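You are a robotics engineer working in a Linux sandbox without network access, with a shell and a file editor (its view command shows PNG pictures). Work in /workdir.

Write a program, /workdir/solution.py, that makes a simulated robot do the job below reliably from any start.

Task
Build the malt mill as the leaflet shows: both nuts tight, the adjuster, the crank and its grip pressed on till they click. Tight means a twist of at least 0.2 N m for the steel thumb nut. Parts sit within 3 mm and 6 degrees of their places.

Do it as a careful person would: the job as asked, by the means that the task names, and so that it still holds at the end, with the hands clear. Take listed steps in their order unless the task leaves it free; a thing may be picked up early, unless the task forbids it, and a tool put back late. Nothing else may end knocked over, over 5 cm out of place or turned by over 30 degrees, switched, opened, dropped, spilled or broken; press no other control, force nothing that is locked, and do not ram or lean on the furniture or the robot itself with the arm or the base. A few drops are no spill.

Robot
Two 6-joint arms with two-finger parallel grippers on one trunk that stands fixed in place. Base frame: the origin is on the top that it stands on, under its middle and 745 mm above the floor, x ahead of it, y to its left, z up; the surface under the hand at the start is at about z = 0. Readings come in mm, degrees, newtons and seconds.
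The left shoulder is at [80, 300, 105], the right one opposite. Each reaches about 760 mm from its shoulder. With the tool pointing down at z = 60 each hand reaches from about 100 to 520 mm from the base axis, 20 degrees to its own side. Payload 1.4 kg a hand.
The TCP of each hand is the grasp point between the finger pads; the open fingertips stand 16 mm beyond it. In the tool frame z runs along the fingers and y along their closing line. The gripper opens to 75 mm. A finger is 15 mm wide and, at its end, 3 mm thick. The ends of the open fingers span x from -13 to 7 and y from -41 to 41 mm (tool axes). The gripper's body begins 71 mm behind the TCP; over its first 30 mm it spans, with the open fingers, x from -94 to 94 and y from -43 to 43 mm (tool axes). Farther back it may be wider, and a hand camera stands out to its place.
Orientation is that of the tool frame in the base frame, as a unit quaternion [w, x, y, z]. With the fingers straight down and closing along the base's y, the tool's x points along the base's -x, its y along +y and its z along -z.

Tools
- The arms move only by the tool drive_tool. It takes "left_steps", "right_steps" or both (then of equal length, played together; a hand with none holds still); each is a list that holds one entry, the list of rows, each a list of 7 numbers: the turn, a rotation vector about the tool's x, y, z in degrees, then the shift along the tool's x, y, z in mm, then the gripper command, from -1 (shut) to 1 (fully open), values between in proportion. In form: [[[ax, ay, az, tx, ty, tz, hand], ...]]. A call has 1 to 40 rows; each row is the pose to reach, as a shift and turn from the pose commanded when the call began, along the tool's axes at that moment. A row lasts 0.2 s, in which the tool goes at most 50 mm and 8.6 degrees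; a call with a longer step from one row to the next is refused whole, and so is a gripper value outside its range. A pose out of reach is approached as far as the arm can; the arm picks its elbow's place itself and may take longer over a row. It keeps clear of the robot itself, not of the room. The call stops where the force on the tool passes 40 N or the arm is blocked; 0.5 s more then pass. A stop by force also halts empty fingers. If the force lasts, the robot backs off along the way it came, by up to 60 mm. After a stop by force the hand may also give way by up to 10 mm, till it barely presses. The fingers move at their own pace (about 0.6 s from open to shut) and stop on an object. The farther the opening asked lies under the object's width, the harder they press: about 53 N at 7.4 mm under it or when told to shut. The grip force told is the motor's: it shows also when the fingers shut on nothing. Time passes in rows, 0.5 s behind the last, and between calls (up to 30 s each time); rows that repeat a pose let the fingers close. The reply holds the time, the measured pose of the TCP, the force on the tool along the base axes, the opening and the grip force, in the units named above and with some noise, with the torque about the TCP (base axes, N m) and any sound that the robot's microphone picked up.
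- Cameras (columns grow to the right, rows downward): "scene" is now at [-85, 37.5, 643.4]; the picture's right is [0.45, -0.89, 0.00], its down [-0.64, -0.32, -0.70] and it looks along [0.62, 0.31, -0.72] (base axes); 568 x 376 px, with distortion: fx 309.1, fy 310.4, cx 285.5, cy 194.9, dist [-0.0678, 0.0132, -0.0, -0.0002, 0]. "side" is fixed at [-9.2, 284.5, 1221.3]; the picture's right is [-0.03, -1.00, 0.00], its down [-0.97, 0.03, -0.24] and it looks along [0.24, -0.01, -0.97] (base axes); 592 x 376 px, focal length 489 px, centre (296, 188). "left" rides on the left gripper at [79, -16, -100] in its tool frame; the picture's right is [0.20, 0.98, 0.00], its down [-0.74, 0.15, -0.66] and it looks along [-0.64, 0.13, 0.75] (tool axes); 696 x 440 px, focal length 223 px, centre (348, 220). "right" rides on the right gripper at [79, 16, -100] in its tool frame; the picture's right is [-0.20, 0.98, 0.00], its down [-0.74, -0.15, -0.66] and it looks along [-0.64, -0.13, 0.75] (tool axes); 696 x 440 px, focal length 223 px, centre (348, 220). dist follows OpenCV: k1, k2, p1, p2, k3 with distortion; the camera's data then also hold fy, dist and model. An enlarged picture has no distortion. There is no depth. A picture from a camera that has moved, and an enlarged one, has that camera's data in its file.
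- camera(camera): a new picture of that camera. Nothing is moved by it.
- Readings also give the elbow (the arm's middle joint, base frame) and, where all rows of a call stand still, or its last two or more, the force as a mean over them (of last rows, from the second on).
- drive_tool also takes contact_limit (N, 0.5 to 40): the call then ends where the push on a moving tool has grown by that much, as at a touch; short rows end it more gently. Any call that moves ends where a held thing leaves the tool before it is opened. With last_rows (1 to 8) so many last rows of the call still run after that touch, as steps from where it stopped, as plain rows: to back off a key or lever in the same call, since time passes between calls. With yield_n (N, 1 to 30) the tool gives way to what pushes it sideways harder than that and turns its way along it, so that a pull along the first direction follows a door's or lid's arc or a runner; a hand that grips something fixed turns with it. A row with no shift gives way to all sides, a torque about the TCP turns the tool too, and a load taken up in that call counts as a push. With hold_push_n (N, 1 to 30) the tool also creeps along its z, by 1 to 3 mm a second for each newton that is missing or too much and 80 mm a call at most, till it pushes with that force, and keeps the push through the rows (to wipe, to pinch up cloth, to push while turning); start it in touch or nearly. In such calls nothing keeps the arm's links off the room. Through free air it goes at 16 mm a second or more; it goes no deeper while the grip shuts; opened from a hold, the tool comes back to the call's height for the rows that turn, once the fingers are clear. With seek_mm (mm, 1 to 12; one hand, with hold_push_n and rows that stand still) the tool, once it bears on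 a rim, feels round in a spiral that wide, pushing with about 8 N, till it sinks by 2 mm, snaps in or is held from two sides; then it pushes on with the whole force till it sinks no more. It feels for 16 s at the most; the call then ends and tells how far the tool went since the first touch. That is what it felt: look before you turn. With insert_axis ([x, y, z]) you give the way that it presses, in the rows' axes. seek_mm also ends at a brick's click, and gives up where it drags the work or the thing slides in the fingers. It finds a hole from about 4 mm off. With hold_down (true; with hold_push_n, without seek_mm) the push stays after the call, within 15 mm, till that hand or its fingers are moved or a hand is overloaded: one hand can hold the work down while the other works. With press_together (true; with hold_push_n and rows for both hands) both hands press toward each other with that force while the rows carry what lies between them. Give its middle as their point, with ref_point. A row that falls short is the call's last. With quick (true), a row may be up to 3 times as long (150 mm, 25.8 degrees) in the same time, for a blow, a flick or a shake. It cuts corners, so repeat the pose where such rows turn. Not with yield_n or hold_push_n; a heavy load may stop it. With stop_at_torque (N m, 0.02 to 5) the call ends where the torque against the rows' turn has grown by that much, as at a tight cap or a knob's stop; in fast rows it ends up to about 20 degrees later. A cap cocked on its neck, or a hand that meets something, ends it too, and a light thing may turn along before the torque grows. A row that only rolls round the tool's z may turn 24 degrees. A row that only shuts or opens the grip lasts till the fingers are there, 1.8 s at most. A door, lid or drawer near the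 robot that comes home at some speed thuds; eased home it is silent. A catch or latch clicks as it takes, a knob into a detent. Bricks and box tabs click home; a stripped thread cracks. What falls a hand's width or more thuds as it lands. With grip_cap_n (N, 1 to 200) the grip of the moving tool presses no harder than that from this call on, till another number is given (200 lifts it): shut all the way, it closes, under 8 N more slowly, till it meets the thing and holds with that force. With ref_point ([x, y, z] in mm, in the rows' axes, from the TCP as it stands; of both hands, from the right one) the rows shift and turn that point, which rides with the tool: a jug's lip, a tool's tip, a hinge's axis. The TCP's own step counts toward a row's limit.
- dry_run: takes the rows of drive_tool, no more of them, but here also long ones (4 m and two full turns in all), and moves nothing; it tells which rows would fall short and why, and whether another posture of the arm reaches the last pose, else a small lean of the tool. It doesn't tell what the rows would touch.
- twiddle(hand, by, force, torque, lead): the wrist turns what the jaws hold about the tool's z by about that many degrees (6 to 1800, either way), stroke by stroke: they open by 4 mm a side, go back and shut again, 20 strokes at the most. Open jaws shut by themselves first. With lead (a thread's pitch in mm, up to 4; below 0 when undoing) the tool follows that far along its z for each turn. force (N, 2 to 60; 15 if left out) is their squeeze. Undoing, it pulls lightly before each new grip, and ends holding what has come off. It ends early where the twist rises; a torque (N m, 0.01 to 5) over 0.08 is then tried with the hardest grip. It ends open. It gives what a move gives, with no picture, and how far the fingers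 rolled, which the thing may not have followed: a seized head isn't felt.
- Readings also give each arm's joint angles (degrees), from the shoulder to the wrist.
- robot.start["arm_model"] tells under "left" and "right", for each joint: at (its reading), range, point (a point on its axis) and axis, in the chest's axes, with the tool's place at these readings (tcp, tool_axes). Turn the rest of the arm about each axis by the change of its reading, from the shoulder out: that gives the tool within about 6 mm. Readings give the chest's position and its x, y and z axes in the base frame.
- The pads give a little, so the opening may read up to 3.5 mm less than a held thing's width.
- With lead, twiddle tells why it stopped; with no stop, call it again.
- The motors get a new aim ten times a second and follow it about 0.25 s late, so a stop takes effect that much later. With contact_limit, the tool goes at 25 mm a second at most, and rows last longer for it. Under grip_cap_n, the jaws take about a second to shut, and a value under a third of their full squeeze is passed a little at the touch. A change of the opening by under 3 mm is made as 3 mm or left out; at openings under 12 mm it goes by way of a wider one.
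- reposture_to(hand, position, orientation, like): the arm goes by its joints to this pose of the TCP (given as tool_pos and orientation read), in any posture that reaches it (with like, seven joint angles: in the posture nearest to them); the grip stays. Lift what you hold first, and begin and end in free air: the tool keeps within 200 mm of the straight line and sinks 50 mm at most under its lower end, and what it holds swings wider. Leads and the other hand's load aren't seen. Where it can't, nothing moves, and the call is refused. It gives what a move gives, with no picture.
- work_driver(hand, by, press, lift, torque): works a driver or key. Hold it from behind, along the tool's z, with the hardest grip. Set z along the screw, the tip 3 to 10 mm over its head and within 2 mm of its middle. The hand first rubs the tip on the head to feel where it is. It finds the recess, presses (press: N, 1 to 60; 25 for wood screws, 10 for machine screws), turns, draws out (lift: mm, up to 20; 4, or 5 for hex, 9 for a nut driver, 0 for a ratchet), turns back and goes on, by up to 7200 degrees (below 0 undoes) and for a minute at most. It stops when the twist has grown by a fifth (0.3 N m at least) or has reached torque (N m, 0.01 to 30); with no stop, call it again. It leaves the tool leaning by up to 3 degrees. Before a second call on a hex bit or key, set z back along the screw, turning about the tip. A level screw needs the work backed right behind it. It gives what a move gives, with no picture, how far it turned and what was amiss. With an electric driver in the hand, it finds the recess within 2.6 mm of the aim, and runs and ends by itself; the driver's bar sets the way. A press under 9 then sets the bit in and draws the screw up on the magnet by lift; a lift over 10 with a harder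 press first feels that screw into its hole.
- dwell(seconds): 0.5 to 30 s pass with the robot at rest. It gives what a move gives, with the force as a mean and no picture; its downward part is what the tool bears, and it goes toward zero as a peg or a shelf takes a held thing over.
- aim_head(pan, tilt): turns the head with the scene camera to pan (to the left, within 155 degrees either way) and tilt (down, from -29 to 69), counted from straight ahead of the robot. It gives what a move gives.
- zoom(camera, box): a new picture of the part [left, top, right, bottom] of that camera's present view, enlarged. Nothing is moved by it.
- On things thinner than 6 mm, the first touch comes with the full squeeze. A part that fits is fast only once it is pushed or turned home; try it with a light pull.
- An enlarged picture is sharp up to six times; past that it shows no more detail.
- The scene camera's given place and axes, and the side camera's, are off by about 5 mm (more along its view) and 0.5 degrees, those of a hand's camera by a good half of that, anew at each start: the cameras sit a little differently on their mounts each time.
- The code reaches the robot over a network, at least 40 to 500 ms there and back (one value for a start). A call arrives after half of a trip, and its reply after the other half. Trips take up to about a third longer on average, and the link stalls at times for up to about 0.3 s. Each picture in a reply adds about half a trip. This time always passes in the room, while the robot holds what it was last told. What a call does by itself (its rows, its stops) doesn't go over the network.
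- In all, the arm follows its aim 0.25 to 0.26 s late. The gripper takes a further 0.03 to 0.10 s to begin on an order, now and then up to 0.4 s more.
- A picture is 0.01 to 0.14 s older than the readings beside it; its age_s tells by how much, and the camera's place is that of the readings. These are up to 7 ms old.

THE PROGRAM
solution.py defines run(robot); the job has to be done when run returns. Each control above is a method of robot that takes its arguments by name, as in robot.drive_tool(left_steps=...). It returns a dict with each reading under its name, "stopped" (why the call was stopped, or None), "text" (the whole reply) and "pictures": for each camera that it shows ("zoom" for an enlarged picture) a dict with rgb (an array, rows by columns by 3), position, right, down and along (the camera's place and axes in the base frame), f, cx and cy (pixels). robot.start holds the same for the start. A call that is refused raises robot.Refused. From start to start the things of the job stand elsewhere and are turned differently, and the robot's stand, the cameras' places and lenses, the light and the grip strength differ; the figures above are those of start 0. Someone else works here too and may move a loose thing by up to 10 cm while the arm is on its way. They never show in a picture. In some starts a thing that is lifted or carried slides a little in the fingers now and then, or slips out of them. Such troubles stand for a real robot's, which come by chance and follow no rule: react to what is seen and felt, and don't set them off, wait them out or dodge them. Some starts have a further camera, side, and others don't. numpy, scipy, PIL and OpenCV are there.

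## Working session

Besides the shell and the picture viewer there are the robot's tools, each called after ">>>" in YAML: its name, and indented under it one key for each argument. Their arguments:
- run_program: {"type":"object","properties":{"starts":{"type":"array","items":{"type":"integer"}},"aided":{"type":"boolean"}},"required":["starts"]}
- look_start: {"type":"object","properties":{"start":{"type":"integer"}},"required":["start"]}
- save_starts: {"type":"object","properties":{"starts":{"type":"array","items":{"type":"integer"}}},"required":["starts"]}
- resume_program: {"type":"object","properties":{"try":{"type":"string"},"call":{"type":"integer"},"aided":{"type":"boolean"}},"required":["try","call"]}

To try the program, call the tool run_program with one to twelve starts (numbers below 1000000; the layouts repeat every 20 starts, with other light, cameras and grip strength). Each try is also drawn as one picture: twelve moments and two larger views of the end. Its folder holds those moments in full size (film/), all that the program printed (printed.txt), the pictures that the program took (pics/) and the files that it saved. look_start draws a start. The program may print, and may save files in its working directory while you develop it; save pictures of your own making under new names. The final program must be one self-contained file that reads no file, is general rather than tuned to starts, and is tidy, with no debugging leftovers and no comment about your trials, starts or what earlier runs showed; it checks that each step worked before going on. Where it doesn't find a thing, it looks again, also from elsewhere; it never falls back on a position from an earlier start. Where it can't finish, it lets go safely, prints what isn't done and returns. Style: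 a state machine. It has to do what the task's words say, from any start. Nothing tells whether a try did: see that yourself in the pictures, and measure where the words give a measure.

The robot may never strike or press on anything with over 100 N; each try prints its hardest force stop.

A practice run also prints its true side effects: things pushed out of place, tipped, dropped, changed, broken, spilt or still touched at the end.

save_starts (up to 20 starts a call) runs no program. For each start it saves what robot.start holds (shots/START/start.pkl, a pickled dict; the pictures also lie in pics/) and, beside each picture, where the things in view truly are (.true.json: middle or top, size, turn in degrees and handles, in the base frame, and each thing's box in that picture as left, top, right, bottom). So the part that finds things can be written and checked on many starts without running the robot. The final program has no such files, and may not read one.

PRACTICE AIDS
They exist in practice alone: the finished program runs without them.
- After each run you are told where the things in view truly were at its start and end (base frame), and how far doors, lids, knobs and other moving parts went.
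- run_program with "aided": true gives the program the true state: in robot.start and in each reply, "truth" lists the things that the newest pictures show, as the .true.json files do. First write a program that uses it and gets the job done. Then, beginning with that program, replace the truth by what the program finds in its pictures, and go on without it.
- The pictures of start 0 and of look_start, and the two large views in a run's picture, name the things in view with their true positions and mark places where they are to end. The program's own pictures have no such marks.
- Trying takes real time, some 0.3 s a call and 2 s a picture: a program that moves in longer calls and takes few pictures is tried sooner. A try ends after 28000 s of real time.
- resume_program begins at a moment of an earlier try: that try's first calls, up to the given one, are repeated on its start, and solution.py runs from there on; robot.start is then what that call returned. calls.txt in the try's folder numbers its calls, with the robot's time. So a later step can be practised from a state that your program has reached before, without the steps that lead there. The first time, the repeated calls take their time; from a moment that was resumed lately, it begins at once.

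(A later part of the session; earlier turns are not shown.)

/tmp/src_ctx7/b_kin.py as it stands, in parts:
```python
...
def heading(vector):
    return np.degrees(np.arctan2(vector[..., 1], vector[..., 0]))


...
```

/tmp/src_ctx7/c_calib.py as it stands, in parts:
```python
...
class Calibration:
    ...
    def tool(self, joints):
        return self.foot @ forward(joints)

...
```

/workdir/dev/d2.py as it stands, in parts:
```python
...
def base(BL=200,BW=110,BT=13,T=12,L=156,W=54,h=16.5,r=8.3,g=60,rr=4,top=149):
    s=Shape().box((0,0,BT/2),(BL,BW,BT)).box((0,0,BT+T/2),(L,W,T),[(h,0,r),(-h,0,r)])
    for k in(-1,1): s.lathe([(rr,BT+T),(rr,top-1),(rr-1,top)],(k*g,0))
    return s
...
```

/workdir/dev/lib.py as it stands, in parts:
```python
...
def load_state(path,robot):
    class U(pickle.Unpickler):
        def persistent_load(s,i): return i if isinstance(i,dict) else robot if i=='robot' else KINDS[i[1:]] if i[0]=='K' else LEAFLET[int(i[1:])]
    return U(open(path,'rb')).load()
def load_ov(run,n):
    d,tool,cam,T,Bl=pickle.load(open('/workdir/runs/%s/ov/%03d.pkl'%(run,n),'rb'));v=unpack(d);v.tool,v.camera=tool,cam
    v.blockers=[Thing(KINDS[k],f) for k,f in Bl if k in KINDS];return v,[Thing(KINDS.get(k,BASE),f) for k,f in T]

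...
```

View /tmp/a.png

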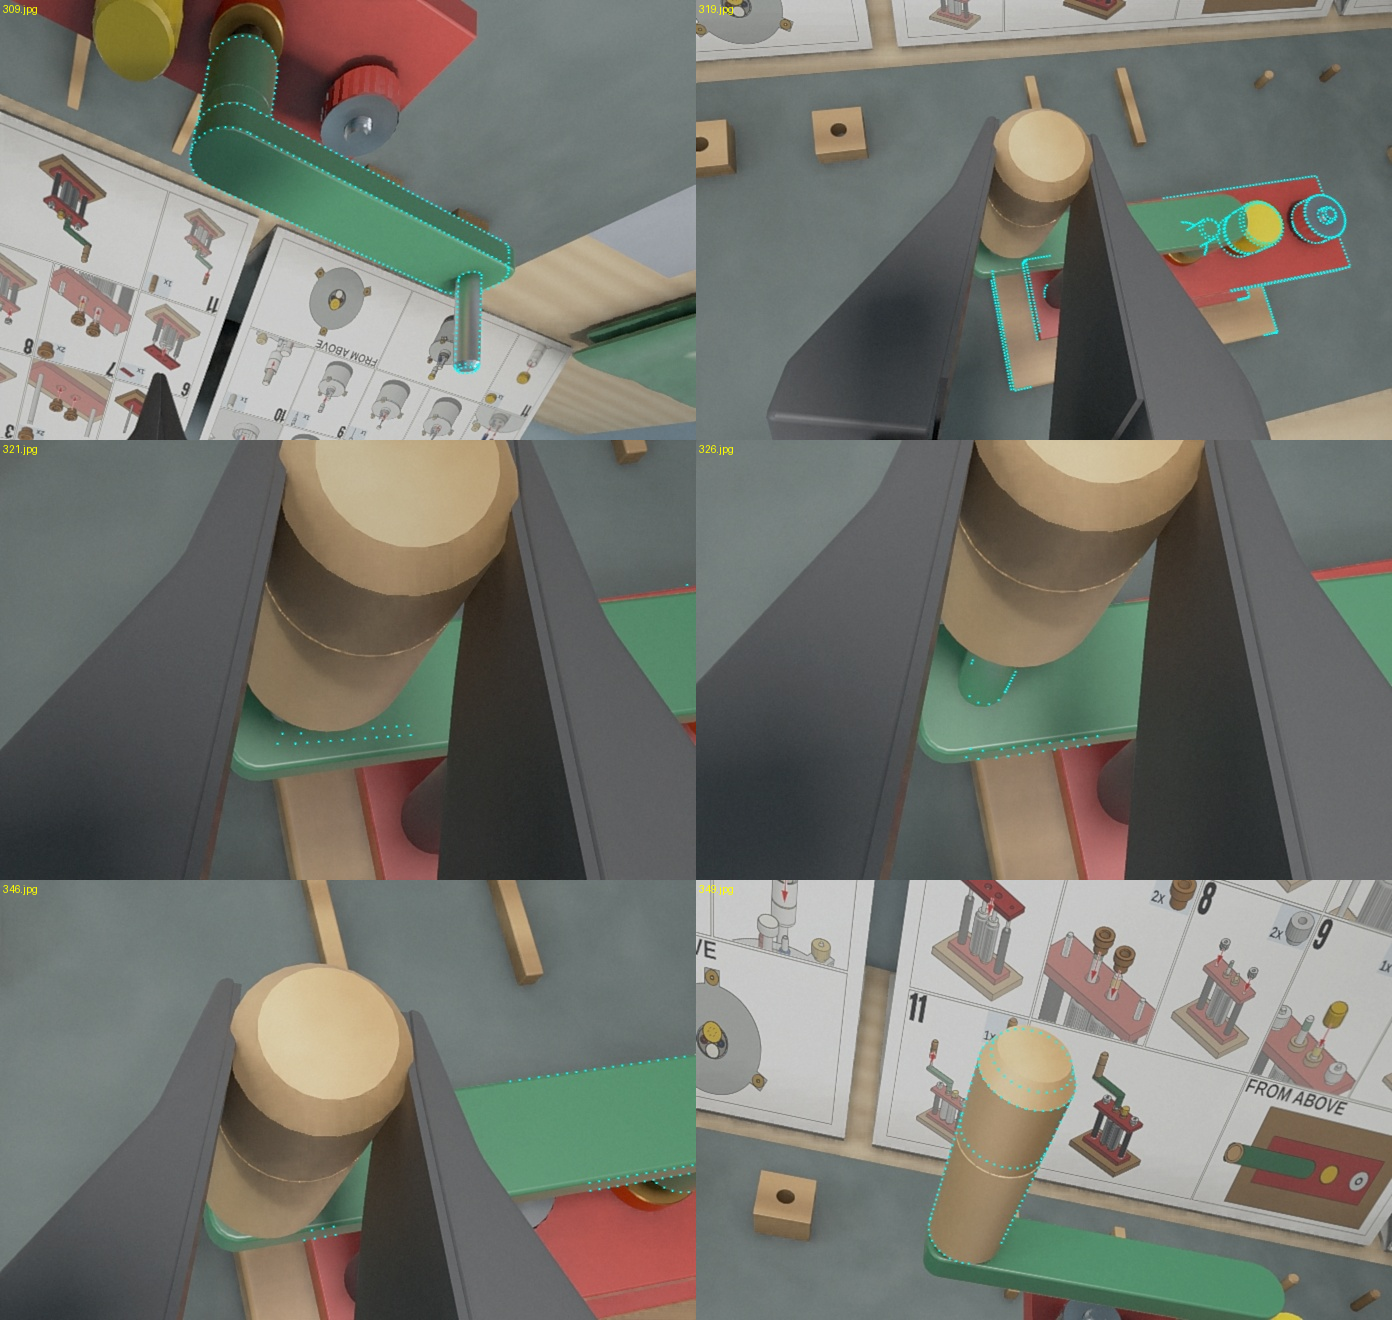

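```bash
cd /workdir/runs; f(){ sed 's/\[0. 0. 0.\]//g; s/  */ /g' | cut -c1-150 | awk '/^go/{g=$0; n++; if(n%4==0)print; next} {if(g!="")print g; g=""; print}'; }; echo == 308; awk '/^DONE 13/{f=1} f' 030_start308/log.txt | grep -vE "^(STATE|near|miss|shut|lifted|search|mill|sight|offset)" | f | head -48; echo == 304; awk '/^DONE 13/{f=1} f' 030_start304/log.txt | grep -vE "^(STATE|near|miss|shut|lifted|search|mill|offset|go|press|sway)" | f | head -75
```

```text
== 308
DONE 13 adjuster 1.15 1972.10 @1058
study crank crank 0.71 [ 2.8 -4. 1.1 2.3 -0.3 -2.9] #304 #305 @1063
PLAN 14 crank 43.18 8 18 tilt1/-158 z36 tilt0/-60 z36 False (0, 0) @1063
held 0.56/0.54/0.54 [ 1.2 0.8 -0.2 -0.1 -0.2 -1.5] 8.10 #309 @1077
held 0.59/0.56/0.56 [ 0.6 -0.9 -0.1 -0.1 -0.1 0.2] 8.10 #310 @1079
down [ 0.5 -0.2 2.3] 1.20 @1081
study crank crank 0.93 [ 0.5 0.3 0.3 -0.7 0.7 -1.2] #311 #312 @1089
PLAN 14 crank 28.73 6.80 16.80 tilt-49/-150 z30 tilt42/-72 z43 False (0, 0) @1089
held 0.52/0.55/0.55 [ 0.9 0.3 0.6 0.4 -1.3 -0.9] 6.90 #317 @1105
held 0.39/0.43/0.43 [-0. 0.4 0.2 -0.2 -0.4 1.4] 6.90 #318 @1107
down [-0.2 -0.8 2. ] -0.20 @1109
study crank crank 0.87 [-1.6 1.4 -0.2 -0.7 -0.1 -4.1] #319 #320 @1117
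PLAN 14 crank 12.46 6.80 16.80 tilt-41/-49 z43 tilt-40/179 z212 True (0, 0) @1117
held 0.55/0.56/0.56 [-0.2 -0. 0.2 0.4 0.9 0. ] 6.90 #324 @1130
held 0.49/0.49/0.52 [-0. -0.1 -0.1 -0. -0.1 0.1] 6.90 #325 @1132
held 0.57/0.57/0.56 [-0.1 -0. -0. -0.2 -0.7 0.5] 6.90 #326 #327 @1135
go 16.00 [-0.8 0.4 0. ] [ 0.1 0.1 -0.3] -0.20 1 @1139
go -1.00 [-0.8 0.4 0. ] [ 1.1 -0.7 3.7] 2.20 1 @1143
go -1.00 [-0.8 0.4 0. ] [ 1.1 -0.7 3.7] 2.20 1 @1143
press 3.00 [-0.5 0.7 -0.1] [-1. 0. 2.] 1 @1144
gauge crank 0.31 [-0. 1.6 7.2 -0.6 0.8 3.7] [1.3 0.9] #332 @1151
gauge crank 0.28 [-1.5 0.7 2.8 1.8 -0.5 2.1] [1.3 1. ] #335 @1154
gauge crank 0.19 [0.2 1.4 5.1 0.9 0.3 2.8] [1.6 1.2] #338 @1157
found [] @1168
found [] @1168
found [] @1168
found [] @1205
found [] @1205
found [] @1205
found [] @1242
found [] @1242
found [] @1242
found [] @1279
found [] @1279
found [] @1279
TROUBLE 14 SURVEY Trouble('no crank is to be found') @1279
found [('grip', np.float64(0.62), [509.0, 61.0, 22.0])] @1322
study grip grip 0.80 [ 0.1 1.4 -0.2 -1. -0.6 1.6] #341 #342 @1327
found [] @1327
found [] @1327
found [] @1364
found [] @1364
found [] @1364
found [('crank', np.float64(0.47), [238.0, 380.0, 36.0])] @1401
study crank crank -0.51 [ 3.1 -15. 0.6 4.5 -18.8 14.1] #343 #344 @1406
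found [] @1406
found [] @1406
TROUBLE 14 SURVEY Trouble('no crank is to be found') @1406
== 304
DONE 13 adjuster 1.29 1766.70 @972
study crank crank 0.91 [-0.6 0.4 -0.3 -0.9 0.1 0.9] #283 #284 @977
PLAN 14 crank 24.16 22 32 tilt9/89 z38 tilt25/-29 z44 False (0, 0) @977
sight crank 0.42 0.42 [ 0. -0.1 0.4 -0.7 0.3 -0. ] #285 @979
sight crank 0.47 0.48 [ 0.1 -0. 0.4 -0.3 0.1 -0.1] #286 @984
sight crank 0.44 0.46 [ 0. -0.1 0.5 -0.7 -0.1 -0.2] #287 @987
ROBOT drive_tool stopped in row 6 (left hand): the held thing left the tool; the commanded pose is now the measured one @990
TROUBLE 14 GRASP Trouble('stopped in row 6 (left hand): the held thing left the tool; the commanded pose is now the measured one') @990
found [('crank', np.float64(0.91), [366.0, 78.0, 45.0])] @1008
study crank crank 0.87 [-0.2 -0.6 0.3 0.1 -0.6 0.8] #290 #291 @1013
study crank crank 0.89 [-0.2 -0.1 -0.3 0.1 0.1 1.4] #292 #293 @1018
PLAN 14 crank 26.73 22 32 tilt9/90 z38 tilt25/-29 z44 False (0, 0) @1018
sight crank 0.39 0.42 [ 0. -0. 0.4 -0.9 0.2 -0.6] #294 @1020
sight crank 0.46 0.46 [ 0. 0. 0.3 -0.8 -0. -0.1] #295 @1023
sight crank 0.43 0.44 [ 0. -0.1 0.4 -0.9 -0.4 -0.4] #296 @1026
held 0.64/0.41/0.42 [-0.9 0.9 -0.3 0.1 0.1 -0.2] 21.00 #297 @1030
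held 0.58/0.53/0.59 [ 0.5 0.1 -0.3 0.2 -0.3 -0.3] 21.00 #298 @1033
down [0.8 0. 1.6] -1.00 @1035
study crank crank 0.93 [ 0.3 1.9 -0.1 -0.3 0.7 -3.3] #299 #300 @1043
PLAN 14 crank 12.26 6.80 16.80 tilt-41/-109 z44 tilt-40/179 z213 True (0, 0) @1043
sight crank 0.43 0.43 [ 0.4 -0.7 -0.2 0.5 -0.2 0.9] #301 @1045
sight crank 0.47 0.47 [ 0.5 -1. -0.5 0.4 -0.4 1. ] #302 @1048
sight crank 0.45 0.41 [ 0.8 -0.8 -0.1 -0. -0.4 0.8] #303 @1050
held 0.47/0.47/0.47 [ 0.3 -0.1 -0.6 -1.9 -0.5 -0.8] 7.00 #304 @1054
held 0.47/0.49/0.49 [-0.1 -0.1 -0. -0.2 -0.4 0.4] 7.00 #305 @1056
held 0.52/0.52/0.52 [ 0.1 0. 0.1 0. -0.1 0.1] 7.00 #306 #307 @1059
gauge crank 0.25 [-0.4 0.4 5.8 -0.2 0.9 3.3] [1.4 1.2] #312 @1074
gauge crank 0.28 [-1.4 -0.4 3.8 -0. 0.8 3.4] [0.6 0.7] #315 @1077
gauge crank 0.41 [-3.9 -1.1 0.2 0.9 -0.5 3. ] [1. 0.5] #318 @1080
ROBOT drive_tool heard: snap @1086
gauge crank 0.46 [ 0.1 0.2 -2.3 -0.3 -0.1 1.9] [2.1 0.8] #321 @1091
gauge crank 0.40 [ 0.6 0.4 -1.9 0.3 0.1 1.3] [1.4 0.6] #324 @1094
DONE 14 crank 1.78 2009.90 @1094
study grip grip 0.83 [-4.1 -3.1 0.3 -1.8 -3.3 -3.1] #325 #326 @1099
PLAN 15 grip 16.15 23 33 tilt-6/174 z28 tilt-90/-5 z206 True (0, 0) @1099
sight grip 0.49 0.49 [ 0. 0.3 0.4 -0.3 -0.4 0.4] #327 @1101
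sight grip 0.48 0.48 [ 0. 0.3 0.4 0. -0.5 0.2] #328 @1104
sight grip 0.52 0.52 [ 0. 0.4 0.2 0.2 -0.6 0.4] #329 @1107
held 0.58/0.57/0.57 [-0.1 0.7 -0.4 -0.4 -0.5 -0.1] 20.40 #330 @1111
held 0.51/0.51/0.51 [ 0. -0. -0.2 -0.4 0.1 0.6] 20.40 #331 @1113
held 0.52/0.52/0.52 [-0. -0.7 0.5 0.1 -0. -0.2] 20.40 #332 #333 @1116
held 0.59/0.59/0.59 [ 0. 0.3 -0.8 -0.6 0.1 0.9] 20.40 #337 #338 @1134
held 0.49/0.49/0.49 [-0. 0.1 0. 0.1 -0.1 -0.1] 20.40 #342 #343 @1137
held 0.50/0.50/0.50 [-0. 0. -0. 0.1 -0. -0.2] 20.40 #347 #348 @1140
held 0.52/0.52/0.51 [-0. 0.1 0.1 0.1 -0. -0.1] 20.40 #352 #353 @1143
ROBOT drive_tool heard: thud @1144
gauge grip 0.23 [ -0.4 2.7 -17. 27.8 -4. 25.5] [4.9 0. ] #359 @1149
gauge grip 0.17 [ 0.4 1.8 -15. 25.3 -1.3 27.4] [5.1 0. ] #362 @1152
gauge grip 0.11 [ 0.4 0.4 -13. 22.4 -2. 27.6] [4.3 0. ] #365 @1155
found [('grip', np.float64(0.65), [201.0, 474.0, 21.0])] @1166
study grip grip 0.74 [-6.5 -7.3 0.3 0.6 0.2 1.8] #366 #367 @1171
study grip grip 0.69 [ -3.6 -14. -0.1 -1.7 -2.4 5. ] #368 #369 @1176
PLAN 15 grip 16.11 23 33 tilt-40/-123 z26 tilt70/-17 z230 True (0, 0) @1176
sight grip 0.51 0.51 [-4.5 4.7 -1. 2.5 2.4 -2.8] #370 @1178
sight grip 0.51 0.51 [-4.6 4.7 -1. 3. 2.2 -3.1] #371 @1180
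TROUBLE 15 GRASP Trouble('the grip is not where it was') @1180
study grip grip 0.79 [ 9. 9. -0.4 -0.7 -1.3 0.4] #374 #375 @1191
PLAN 15 grip 14.28 23 33 tilt-26/-129 z29 tilt70/-18 z237 True (0, 0) @1191
sight grip 0.48 0.48 [-0.2 0.2 0.3 -0.3 1.1 -0.5] #376 @1193
sight grip 0.46 0.46 [-0.1 0.1 0.3 -0.1 1.3 -0.3] #377 @1196
sight grip 0.45 0.45 [ 0. -0. 0.2 0. 1. -0.2] #378 @1198
held 0.46/0.47/0.29 [-0.4 0.2 -0.9 -0.4 0.3 0.7] 22.10 #379 @1202
held 0.49/0.35/0.35 [-0. -0.1 -0. -0.2 0. 0.1] 22.10 #380 @1204
held 0.52/0.33/0.33 [-0. -0. -0. 0. 0. -0.] 22.10 #381 #382 @1207
ROBOT drive_tool heard: snap @1219
held 0.51/0.51/0.46 [-0.2 1.8 -0.5 0.5 0.4 1. ] 22.10 #386 #387 @1222
held 0.51/0.46/0.46 [-0. -0. -0. 0. -0. -0.] 22.10 #391 #392 @1225
held 0.51/0.47/0.47 [ 0. 0.1 0.1 0.1 -0. 0.1] 22.10 #396 #397 @1228
gauge grip 0.22 [ 1.3 0.2 -10. 17.3 -0.6 22.4] [3.2 0. ] #403 @1234
gauge grip 0.18 [-2.8 1.8 3. -4.8 -1.7 4.2] [1.3 0. ] #406 @1237
gauge grip 0.11 [-1.5 1.1 3. -4.9 -0.5 4.3] [1.2 0. ] #409 @1240
found [] @1251
found [] @1251
found [] @1251
found [('grip', np.float64(0.35), [364.0, 826.0, 12.0])] @1290
```

```bash
cd /workdir/dev; cat > r1.py <<'EOF'
from lib import *
for n in (321,326,331,336,341,346):
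    v,T=load_ov('030_start301',n);print(n,v.tool[:3,3],T[0].frame[:3,3],heading(T[0].frame[:3,0]))
b=load_state('/workdir/runs/030_start301/states/1056.pkl',None);print(b.mill.base.frame[:3,3],heading(b.mill.base.frame[:3,0]))
EOF
python r1.py; cat d4.py | head -60; cat sheet.py
```

```text
321 [295.88 438.62 287.08] [301.34 336.33 160.13] 84.65016882360436
326 [304.27 436.83 287.46] [301.27 336.08 159.6 ] 86.9727638883563
331 [298.59 439.68 244.35] [302.41 335.42 159.65] 89.3616190252396
336 [298.2  440.07 244.25] [302.24 335.81 159.35] 89.46183748758477
341 [297.51 440.36 244.18] [301.86 336.16 159.14] 89.60614042688943
346 [296.82 440.36 244.41] [301.52 336.24 159.39] 89.71759749665736
[301.18 319.61  41.6 ] 90.51590026659612
from lib import *
from dims import fit_dims
def joint_fit(run,ns,build,p0,pv=[2,2,2,2,2,2],which=0,**k):
    V=[];F=None
    for n in ns:
        v,T=load_ov(run,n)
        if F is None: F=T[which].frame
        m=F@inverse(T[which].frame);v.camera=m@v.camera;v.tool=m@v.tool;v.blockers=[Thing(b.kind,m@b.frame) for b in v.blockers];V.append(v)
    sh,fr,S=fit_dims(build,p0,F,V,[.01]*6,tols=(1,.7,.5,.3,.2,.15,.15),per_view=pv,spacing=.8,**k)
    return sh,fr,S,V
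if __name__=='__main__':
    def b(r,H,f,bo,c,cb): return Shape().lathe([(r-cb,0),(r,cb),(r,H-f),(11,H-f),(11,H)],bore=[(bo,0),(bo,H-c),(bo+c,H)])
    sh,fr,S,V=joint_fit('013_start4',(4,5,6,7,8,11,15,16,17,18,19,20),b,dict(r=8,H=16.3,f=7,bo=5.2,c=1,cb=1));print(S)
    sheet([overlay(v,[(sh,nudge(fr,s))],2,1.2,.8) for v,s in list(zip(V,S))[2:8:1]],cols=3,W=1500)
import sys
from PIL import Image, ImageDraw
def sheet(fs,name='/tmp/a.png',cols=3,W=1560,labels=None):
    ims=[Image.open(f) if isinstance(f,str) else (f if isinstance(f,Image.Image) else Image.fromarray(f)) for f in fs]
    w=W//cols;h=int(max(w*i.size[1]/i.size[0] for i in ims))
    S=Image.new('RGB',(w*cols,h*((len(ims)+cols-1)//cols)))
    for k,i in enumerate(ims):
        j=i.convert('RGB').resize((w,int(w*i.size[1]/i.size[0])),Image.LANCZOS)
        t=labels[k] if labels else (fs[k].split('/')[-1] if isinstance(fs[k],str) else str(k))
        ImageDraw.Draw(j).text((3,3),str(t),fill=(255,255,0))
        S.paste(j,((k%cols)*w,(k//cols)*h))
    S.save(name)
if __name__=='__main__': sheet(sys.argv[3:],cols=int(sys.argv[1]),W=int(sys.argv[2]))
```

```bash
cd /workdir/runs; f(){ sed 's/\[0. 0. 0.\]//g; s/np.float64//g; s/  */ /g' | cut -c1-170 | awk '/^go/{g=$0; n++; if(n%6==0)print; next} {if(g!="")print g; g=""; print}'; }; echo == 305; awk '/^DONE 2/{f=1} f' 030_start305/log.txt | grep -vE "^(STATE|near|miss|search|mill|offset|go|press|sway|found \[\])" | f | head -90
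```

```text
== 305
DONE 2 long roller 0.08 553.70 @246
study short roller short roller 0.84 [ 0.2 -4. 0.1 1.2 0.1 -0.1] #68 #69 @251
PLAN 3 short roller 40.06 10 20 tilt66/-98 z20 tilt-80/-149 z163 True (0, 0) @251
sight short roller 0.60 0.51 [-0.5 -0. -0.5 -0.6 -0.3 0.1] #70 @253
sight short roller 0.60 0.56 [-0.4 -0. -0.4 -0.2 -0.5 0.3] #71 @259
sight short roller 0.57 0.59 [-0.3 -0. -0.4 -0.8 -0.6 0.2] #72 @262
shut 9.20 57.00 [-0.1 -0.4 0.2] @263
lifted [ 0.1 -4.3 3.8] [-1. 1.1 -3.4] @265
held 0.13/0.22/0.22 [-0.1 -1.3 0.4 0.5 0.9 3.2] 10.40 #73 @266
TROUBLE 3 GRASP Trouble('the short roller is not to be seen between the fingers') @266
ROBOT drive_tool stopped in row 5 (left hand): the held thing left the tool; the commanded pose is now the measured one @267
TROUBLE 3 RECOVER Trouble('stopped in row 5 (left hand): the held thing left the tool; the commanded pose is now the measured one') @267
found [('short roller', (0.85), [539.0, 626.0, 15.0])] @287
study short roller short roller 0.85 [ 0.1 2. 0. 0.3 -0.4 0.2] #76 #77 @292
study short roller short roller 0.80 [ -0.4 -12. -0.2 -0.6 1.1 0.8] #78 #79 @299
PLAN 3 short roller 64.89 10 20 tilt-36/-77 z23 tilt-30/-29 z37 False (0, 0) @299
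sight short roller 0.60 0.60 [-0.1 0. 0.1 0.2 -1.2 0.4] #80 @301
sight short roller 0.56 0.55 [ 0.4 0. 0.2 0.1 -0.5 -0.8] #81 @306
sight short roller 0.57 0.57 [ 0.6 0. 0.2 0.3 -0.5 -1.1] #82 @309
shut 9.20 56.80 [ 0.4 0. -0.3] @310
lifted [ 0.5 -1.3 -8.3] [-3.8 -2.7 -3.8] @312
held 0.18/0.32/0.32 [ 0.6 -4.5 1.3 11.1 1.4 8.5] 9.40 #83 @313
replanned [ 0.8 -4.5 1.5 7.5 -1.3 0.8] 3.73 @313
held 0.10/0.58/0.41 [ -1. -31.7 -1.5 5.2 -1.8 62.3] 9.40 #84 @319
TROUBLE 3 PUT_DOWN Trouble('the short roller is not to be seen between the fingers') @319
ROBOT drive_tool stopped in row 30 (left hand): the held thing left the tool; the commanded pose is now the measured one @321
TROUBLE 3 RECOVER Trouble('stopped in row 30 (left hand): the held thing left the tool; the commanded pose is now the measured one') @321
gauge short roller 0.13 [-0.5 0.1 -0. 1.5 -0.6 -0.5] [1.9 8.2] #89 @331
gauge short roller 0.18 [-0.1 -0.5 -0. 0.9 -2.6 2.4] [1.9 8.2] #92 @334
gauge short roller 0.12 [ 0.9 -0.7 0. 1.9 -0. 2.3] [3.5 8.2] #95 @337
found [('short roller', (0.81), [293.0, 469.0, 26.0])] @348
study short roller short roller 0.83 [-2.6 -0.7 0.2 0.6 -0.5 1.2] #96 #97 @353
study short roller short roller 0.85 [-3.1 -1.7 -0.1 0. 0.9 -0.2] #98 #99 @358
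PLAN 3 short roller 29.92 10 20 tilt13/-155 z36 tilt-79/150 z138 True (0, 0) @358
sight short roller 0.36 0.43 [ 0. -0.1 0.1 -0.3 -1.2 -0.5] #100 @360
sight short roller 0.44 0.44 [-0.1 0.2 0. -1.1 -1.2 0.8] #101 @363
sight short roller 0.45 0.50 [-0.3 0.5 -0.1 -0.7 -0.8 1.3] #102 @365
shut 9.40 56.80 [ 0.2 -0.3 -0. ] @366
lifted [-0. -0.8 -3.1] [-0.3 0.3 -4.8] @368
held 0.38/0.39/0.35 [-0. -4.1 0.1 -1.9 0. 8.5] 9.40 #103 @369
held 0.46/0.47/0.48 [ 0. -0.1 -0.2 -0.2 -0. -0.2] 9.40 #104 @371
held 0.51/0.51/0.51 [-0. 0. 0.1 -0. -0. -0. ] 9.40 #105 #106 @374
gauge short roller 0.65 [-0.2 -0.2 -0. 0.5 -1. -0.2] [0.9 4.8] #111 @395
DONE 3 short roller -0.16 868.80 @395
study ring ring 1.10 [-0.8 0.6 22.3 -1.2 0.1 0.2] #112 #113 @400
PLAN 4 ring 21.12 23 33 tilt-29/-124 z29 tilt-29/150 z145 True (0, 0) @400
sight ring 0.51 0.51 [ 0.1 -0. 0. 0.3 -0.1 0.3] #114 @402
sight ring 0.48 0.49 [ 0.1 -0. 0. 0.4 -0.7 0.4] #115 @406
sight ring 0.45 0.43 [ 0.1 -0. 0. 0.3 -0.4 0.1] #116 @408
shut 20.30 56.70 [-0.3 0. -0.7] @409
lifted [-0.1 -0.4 -6.2] [-0.2 0.2 -0.4] @411
held 0.41/0.39/0.41 [ 0.7 4. -0.4 -0.6 -0.1 -0.6] 20.30 #117 @412
held 0.41/0.39/0.35 [-0.1 1.6 0.1 0.1 -0. 0.4] 20.20 #118 @414
held 0.47/0.42/0.42 [ 0.3 0.3 -0.2 -0.1 -0.2 0.2] 20.20 #119 #120 @417
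gauge ring 0.63 [ 1. 0.5 0. 1.3 -0. 0.1] [1.3 0. ] #126 @434
DONE 4 ring 0.15 944.90 @434
study ring ring 0.45 [ -2.4 -43.6 0.3 -12.9 -9. -5. ] #127 #128 @439
TROUBLE 5 INSPECT Trouble('the ring is gone from its place') @439
found [('ring', (0.7), [555.0, 298.0, 9.0])] @456
study ring ring 0.42 [-2.2 -1.8 -5.6 -3.2 -8.1 0.9] #131 #132 @461
found [('ring', (0.7), [552.0, 273.0, 6.0])] @461
study ring ring 0.35 [ -1.7 21.3 173.3 -1.8 0.4 6.9] #133 #134 @466
found [('ring', (0.81), [543.0, 247.0, 12.0])] @466
study ring ring 0.56 [ -5.3 18.7 178. -20.4 -24.5 -2. ] #135 #136 @471
TROUBLE 5 GRASP Trouble('no way to grasp the ring') @471
study end plate end plate 1.18 [-0.2 0.3 -0. -0.6 -0.4 0.3] #139 #140 @482
PLAN 5 end plate 19.93 54 64 tilt0/90 z40 tilt0/150 z30 False (0, 0) @482
sight end plate 0.74 0.74 [ 0.1 -0. 0. 0.1 1.6 -0.2] #141 @484
sight end plate 0.73 0.73 [ 0.1 -0. 0.1 0.2 1.9 -0.1] #142 @487
sight end plate 0.73 0.73 [ 0.1 -0. 0. 0.4 0.7 0.1] #143 @492
shut 53.80 57.50 [-0.3 0. -0.6] @493
lifted [ 0. 0.1 -3.6] [ 0.3 -0.1 -2.3] @495
held 0.69/0.69/0.69 [ 0.1 0.4 0.3 -0.2 -0.1 0.1] 53.80 #144 @496
held 0.68/0.68/0.68 [ 0. -0.1 0.1 0.1 0. 0.1] 53.80 #145 @498
down [0.8 0.7 9.4] 4.70 @500
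study ring ring 0.50 [ 16.6 -8.4 3. -3.9 -16.1 5. ] #146 #147 @508
TROUBLE 5 INSPECT Trouble('the ring is gone from its place') @508
found [('ring', (0.69), [552.0, 298.0, 13.0])] @527
study ring ring 0.35 [-73.1 0.2 163. -22.9 15. -7. ] #150 #151 @532
found [('ring', (0.65), [549.0, 71.0, 7.0])] @532
study ring ring 0.54 [ 3.3 -10.7 0.7 0.8 11. 0.6] #152 #153 @537
found [('ring', (0.57), [552.0, 266.0, 9.0])] @537
study ring ring 0.26 [-10.2 -3.1 2. -13.2 9.3 7.5] #154 #155 @542
found [('ring', (0.98), [564.0, 54.0, 9.0])] @579
study ring ring 0.65 [ -21.5 4.4 -164.7 2.2 1.8 6.4] #156 #157 @586
TROUBLE 5 GRASP Trouble('no way to grasp the ring') @586
study ring ring 0.52 [ 8.8 5.6 146.1 -5.6 -14.5 -2.8] #160 #161 @597
TROUBLE 5 INSPECT Trouble('the ring is gone from its place') @597
found [('ring', (0.88), [551.0, -78.0, 13.0])] @614
study ring ring 0.50 [ -7.9 -21.7 177.3 9.5 1.2 -1.3] #164 #165 @620
```

```bash
cd /workdir; wc -l src/*; cat go; ls dev runs | head -150
```

```text
    24 src/a_head.py
   181 src/b_kin.py
    58 src/c_calib.py
   136 src/d_shapes.py
   232 src/e_vision.py
   229 src/f_parts.py
   153 src/g_room.py
   135 src/h_arm.py
    65 src/i_eye.py
   292 src/j_find.py
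   215 src/k_plan.py
   447 src/l_hand.py
   337 src/m_builder.py
  2504 total
#!/bin/bash
# ./go UNTIL [run:call ...]   env: CLS FIX SUB
u=$1; shift; d=""; for a in "$@"; do s=${a#*start}; d="$d ${s%%:*}:'$a',"; done
[ -n "$d" ] && st="{$d}" || st=None
printf "import sys;sys.path.insert(0,'/workdir/dev')\nimport h\ndef run(robot): h.run(robot,until=$u,state=$st${CLS:+,cls=h.$CLS}${FIX:+,fix=h.$FIX}${SUB:+,subset=$SUB})\n" > /workdir/solution.py
dev:
__pycache__
c1.py
cal0.py
d1.py
d2.py
d3.py
d4.py
d5.py
dims.py
e1.py
e2.py
e3.py
e4.py
e5.py
e6.py
e7.py
ed.py
errm.py
exp0.py
f1.py
fake.py
g1.py
h.py
h_old.py
kin0.py
lib.py
n1.py
old_sift_calib.py
p1.py
p2.py
p3.py
p4.py
q1.py
q2.py
q3.py
q4.py
r1.py
r2.py
sfm.py
sheet.py
t1.py
t10.py
t11.py
t12.py
t13.py
t14.py
t15.py
t16.py
t17.py
t18.py
t19.py
t2.py
t20.py
t21.py
t22.py
t23.py
t24.py
t3.py
t4.py
t5.py
t6.py
t7.py
t8.py
t9.py
t_cal.py
trk.py
trk2.py
true_fits.pkl

runs:
002_start1
003_start0
004_start0
006_start0
007_start0
007_start24
008_start0
009_start0
010_start3
011_start3
012_start0
012_start12
012_start22
012_start29
012_start3
012_start38
012_start45
012_start57
012_start66
012_start8
013_start4
014_start4
014_start7
015_start7
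016_start4
017_start4
018_start10
018_start4
019_start4
020_start10
021_start10
022_start10
023_start10
023_start3
023_start9
024_start10
024_start3
024_start4
025_start1
025_start13
025_start3
025_start6
026_start100
026_start103
026_start109
026_start113
027_start200
027_start201
027_start202
027_start203
027_start204
028_start207
028_start210
028_start211
028_start214
028_start215
028_start216
028_start219
029_start211
030_start301
030_start302
030_start304
030_start305
030_start306
030_start307
030_start308
030_start312
```

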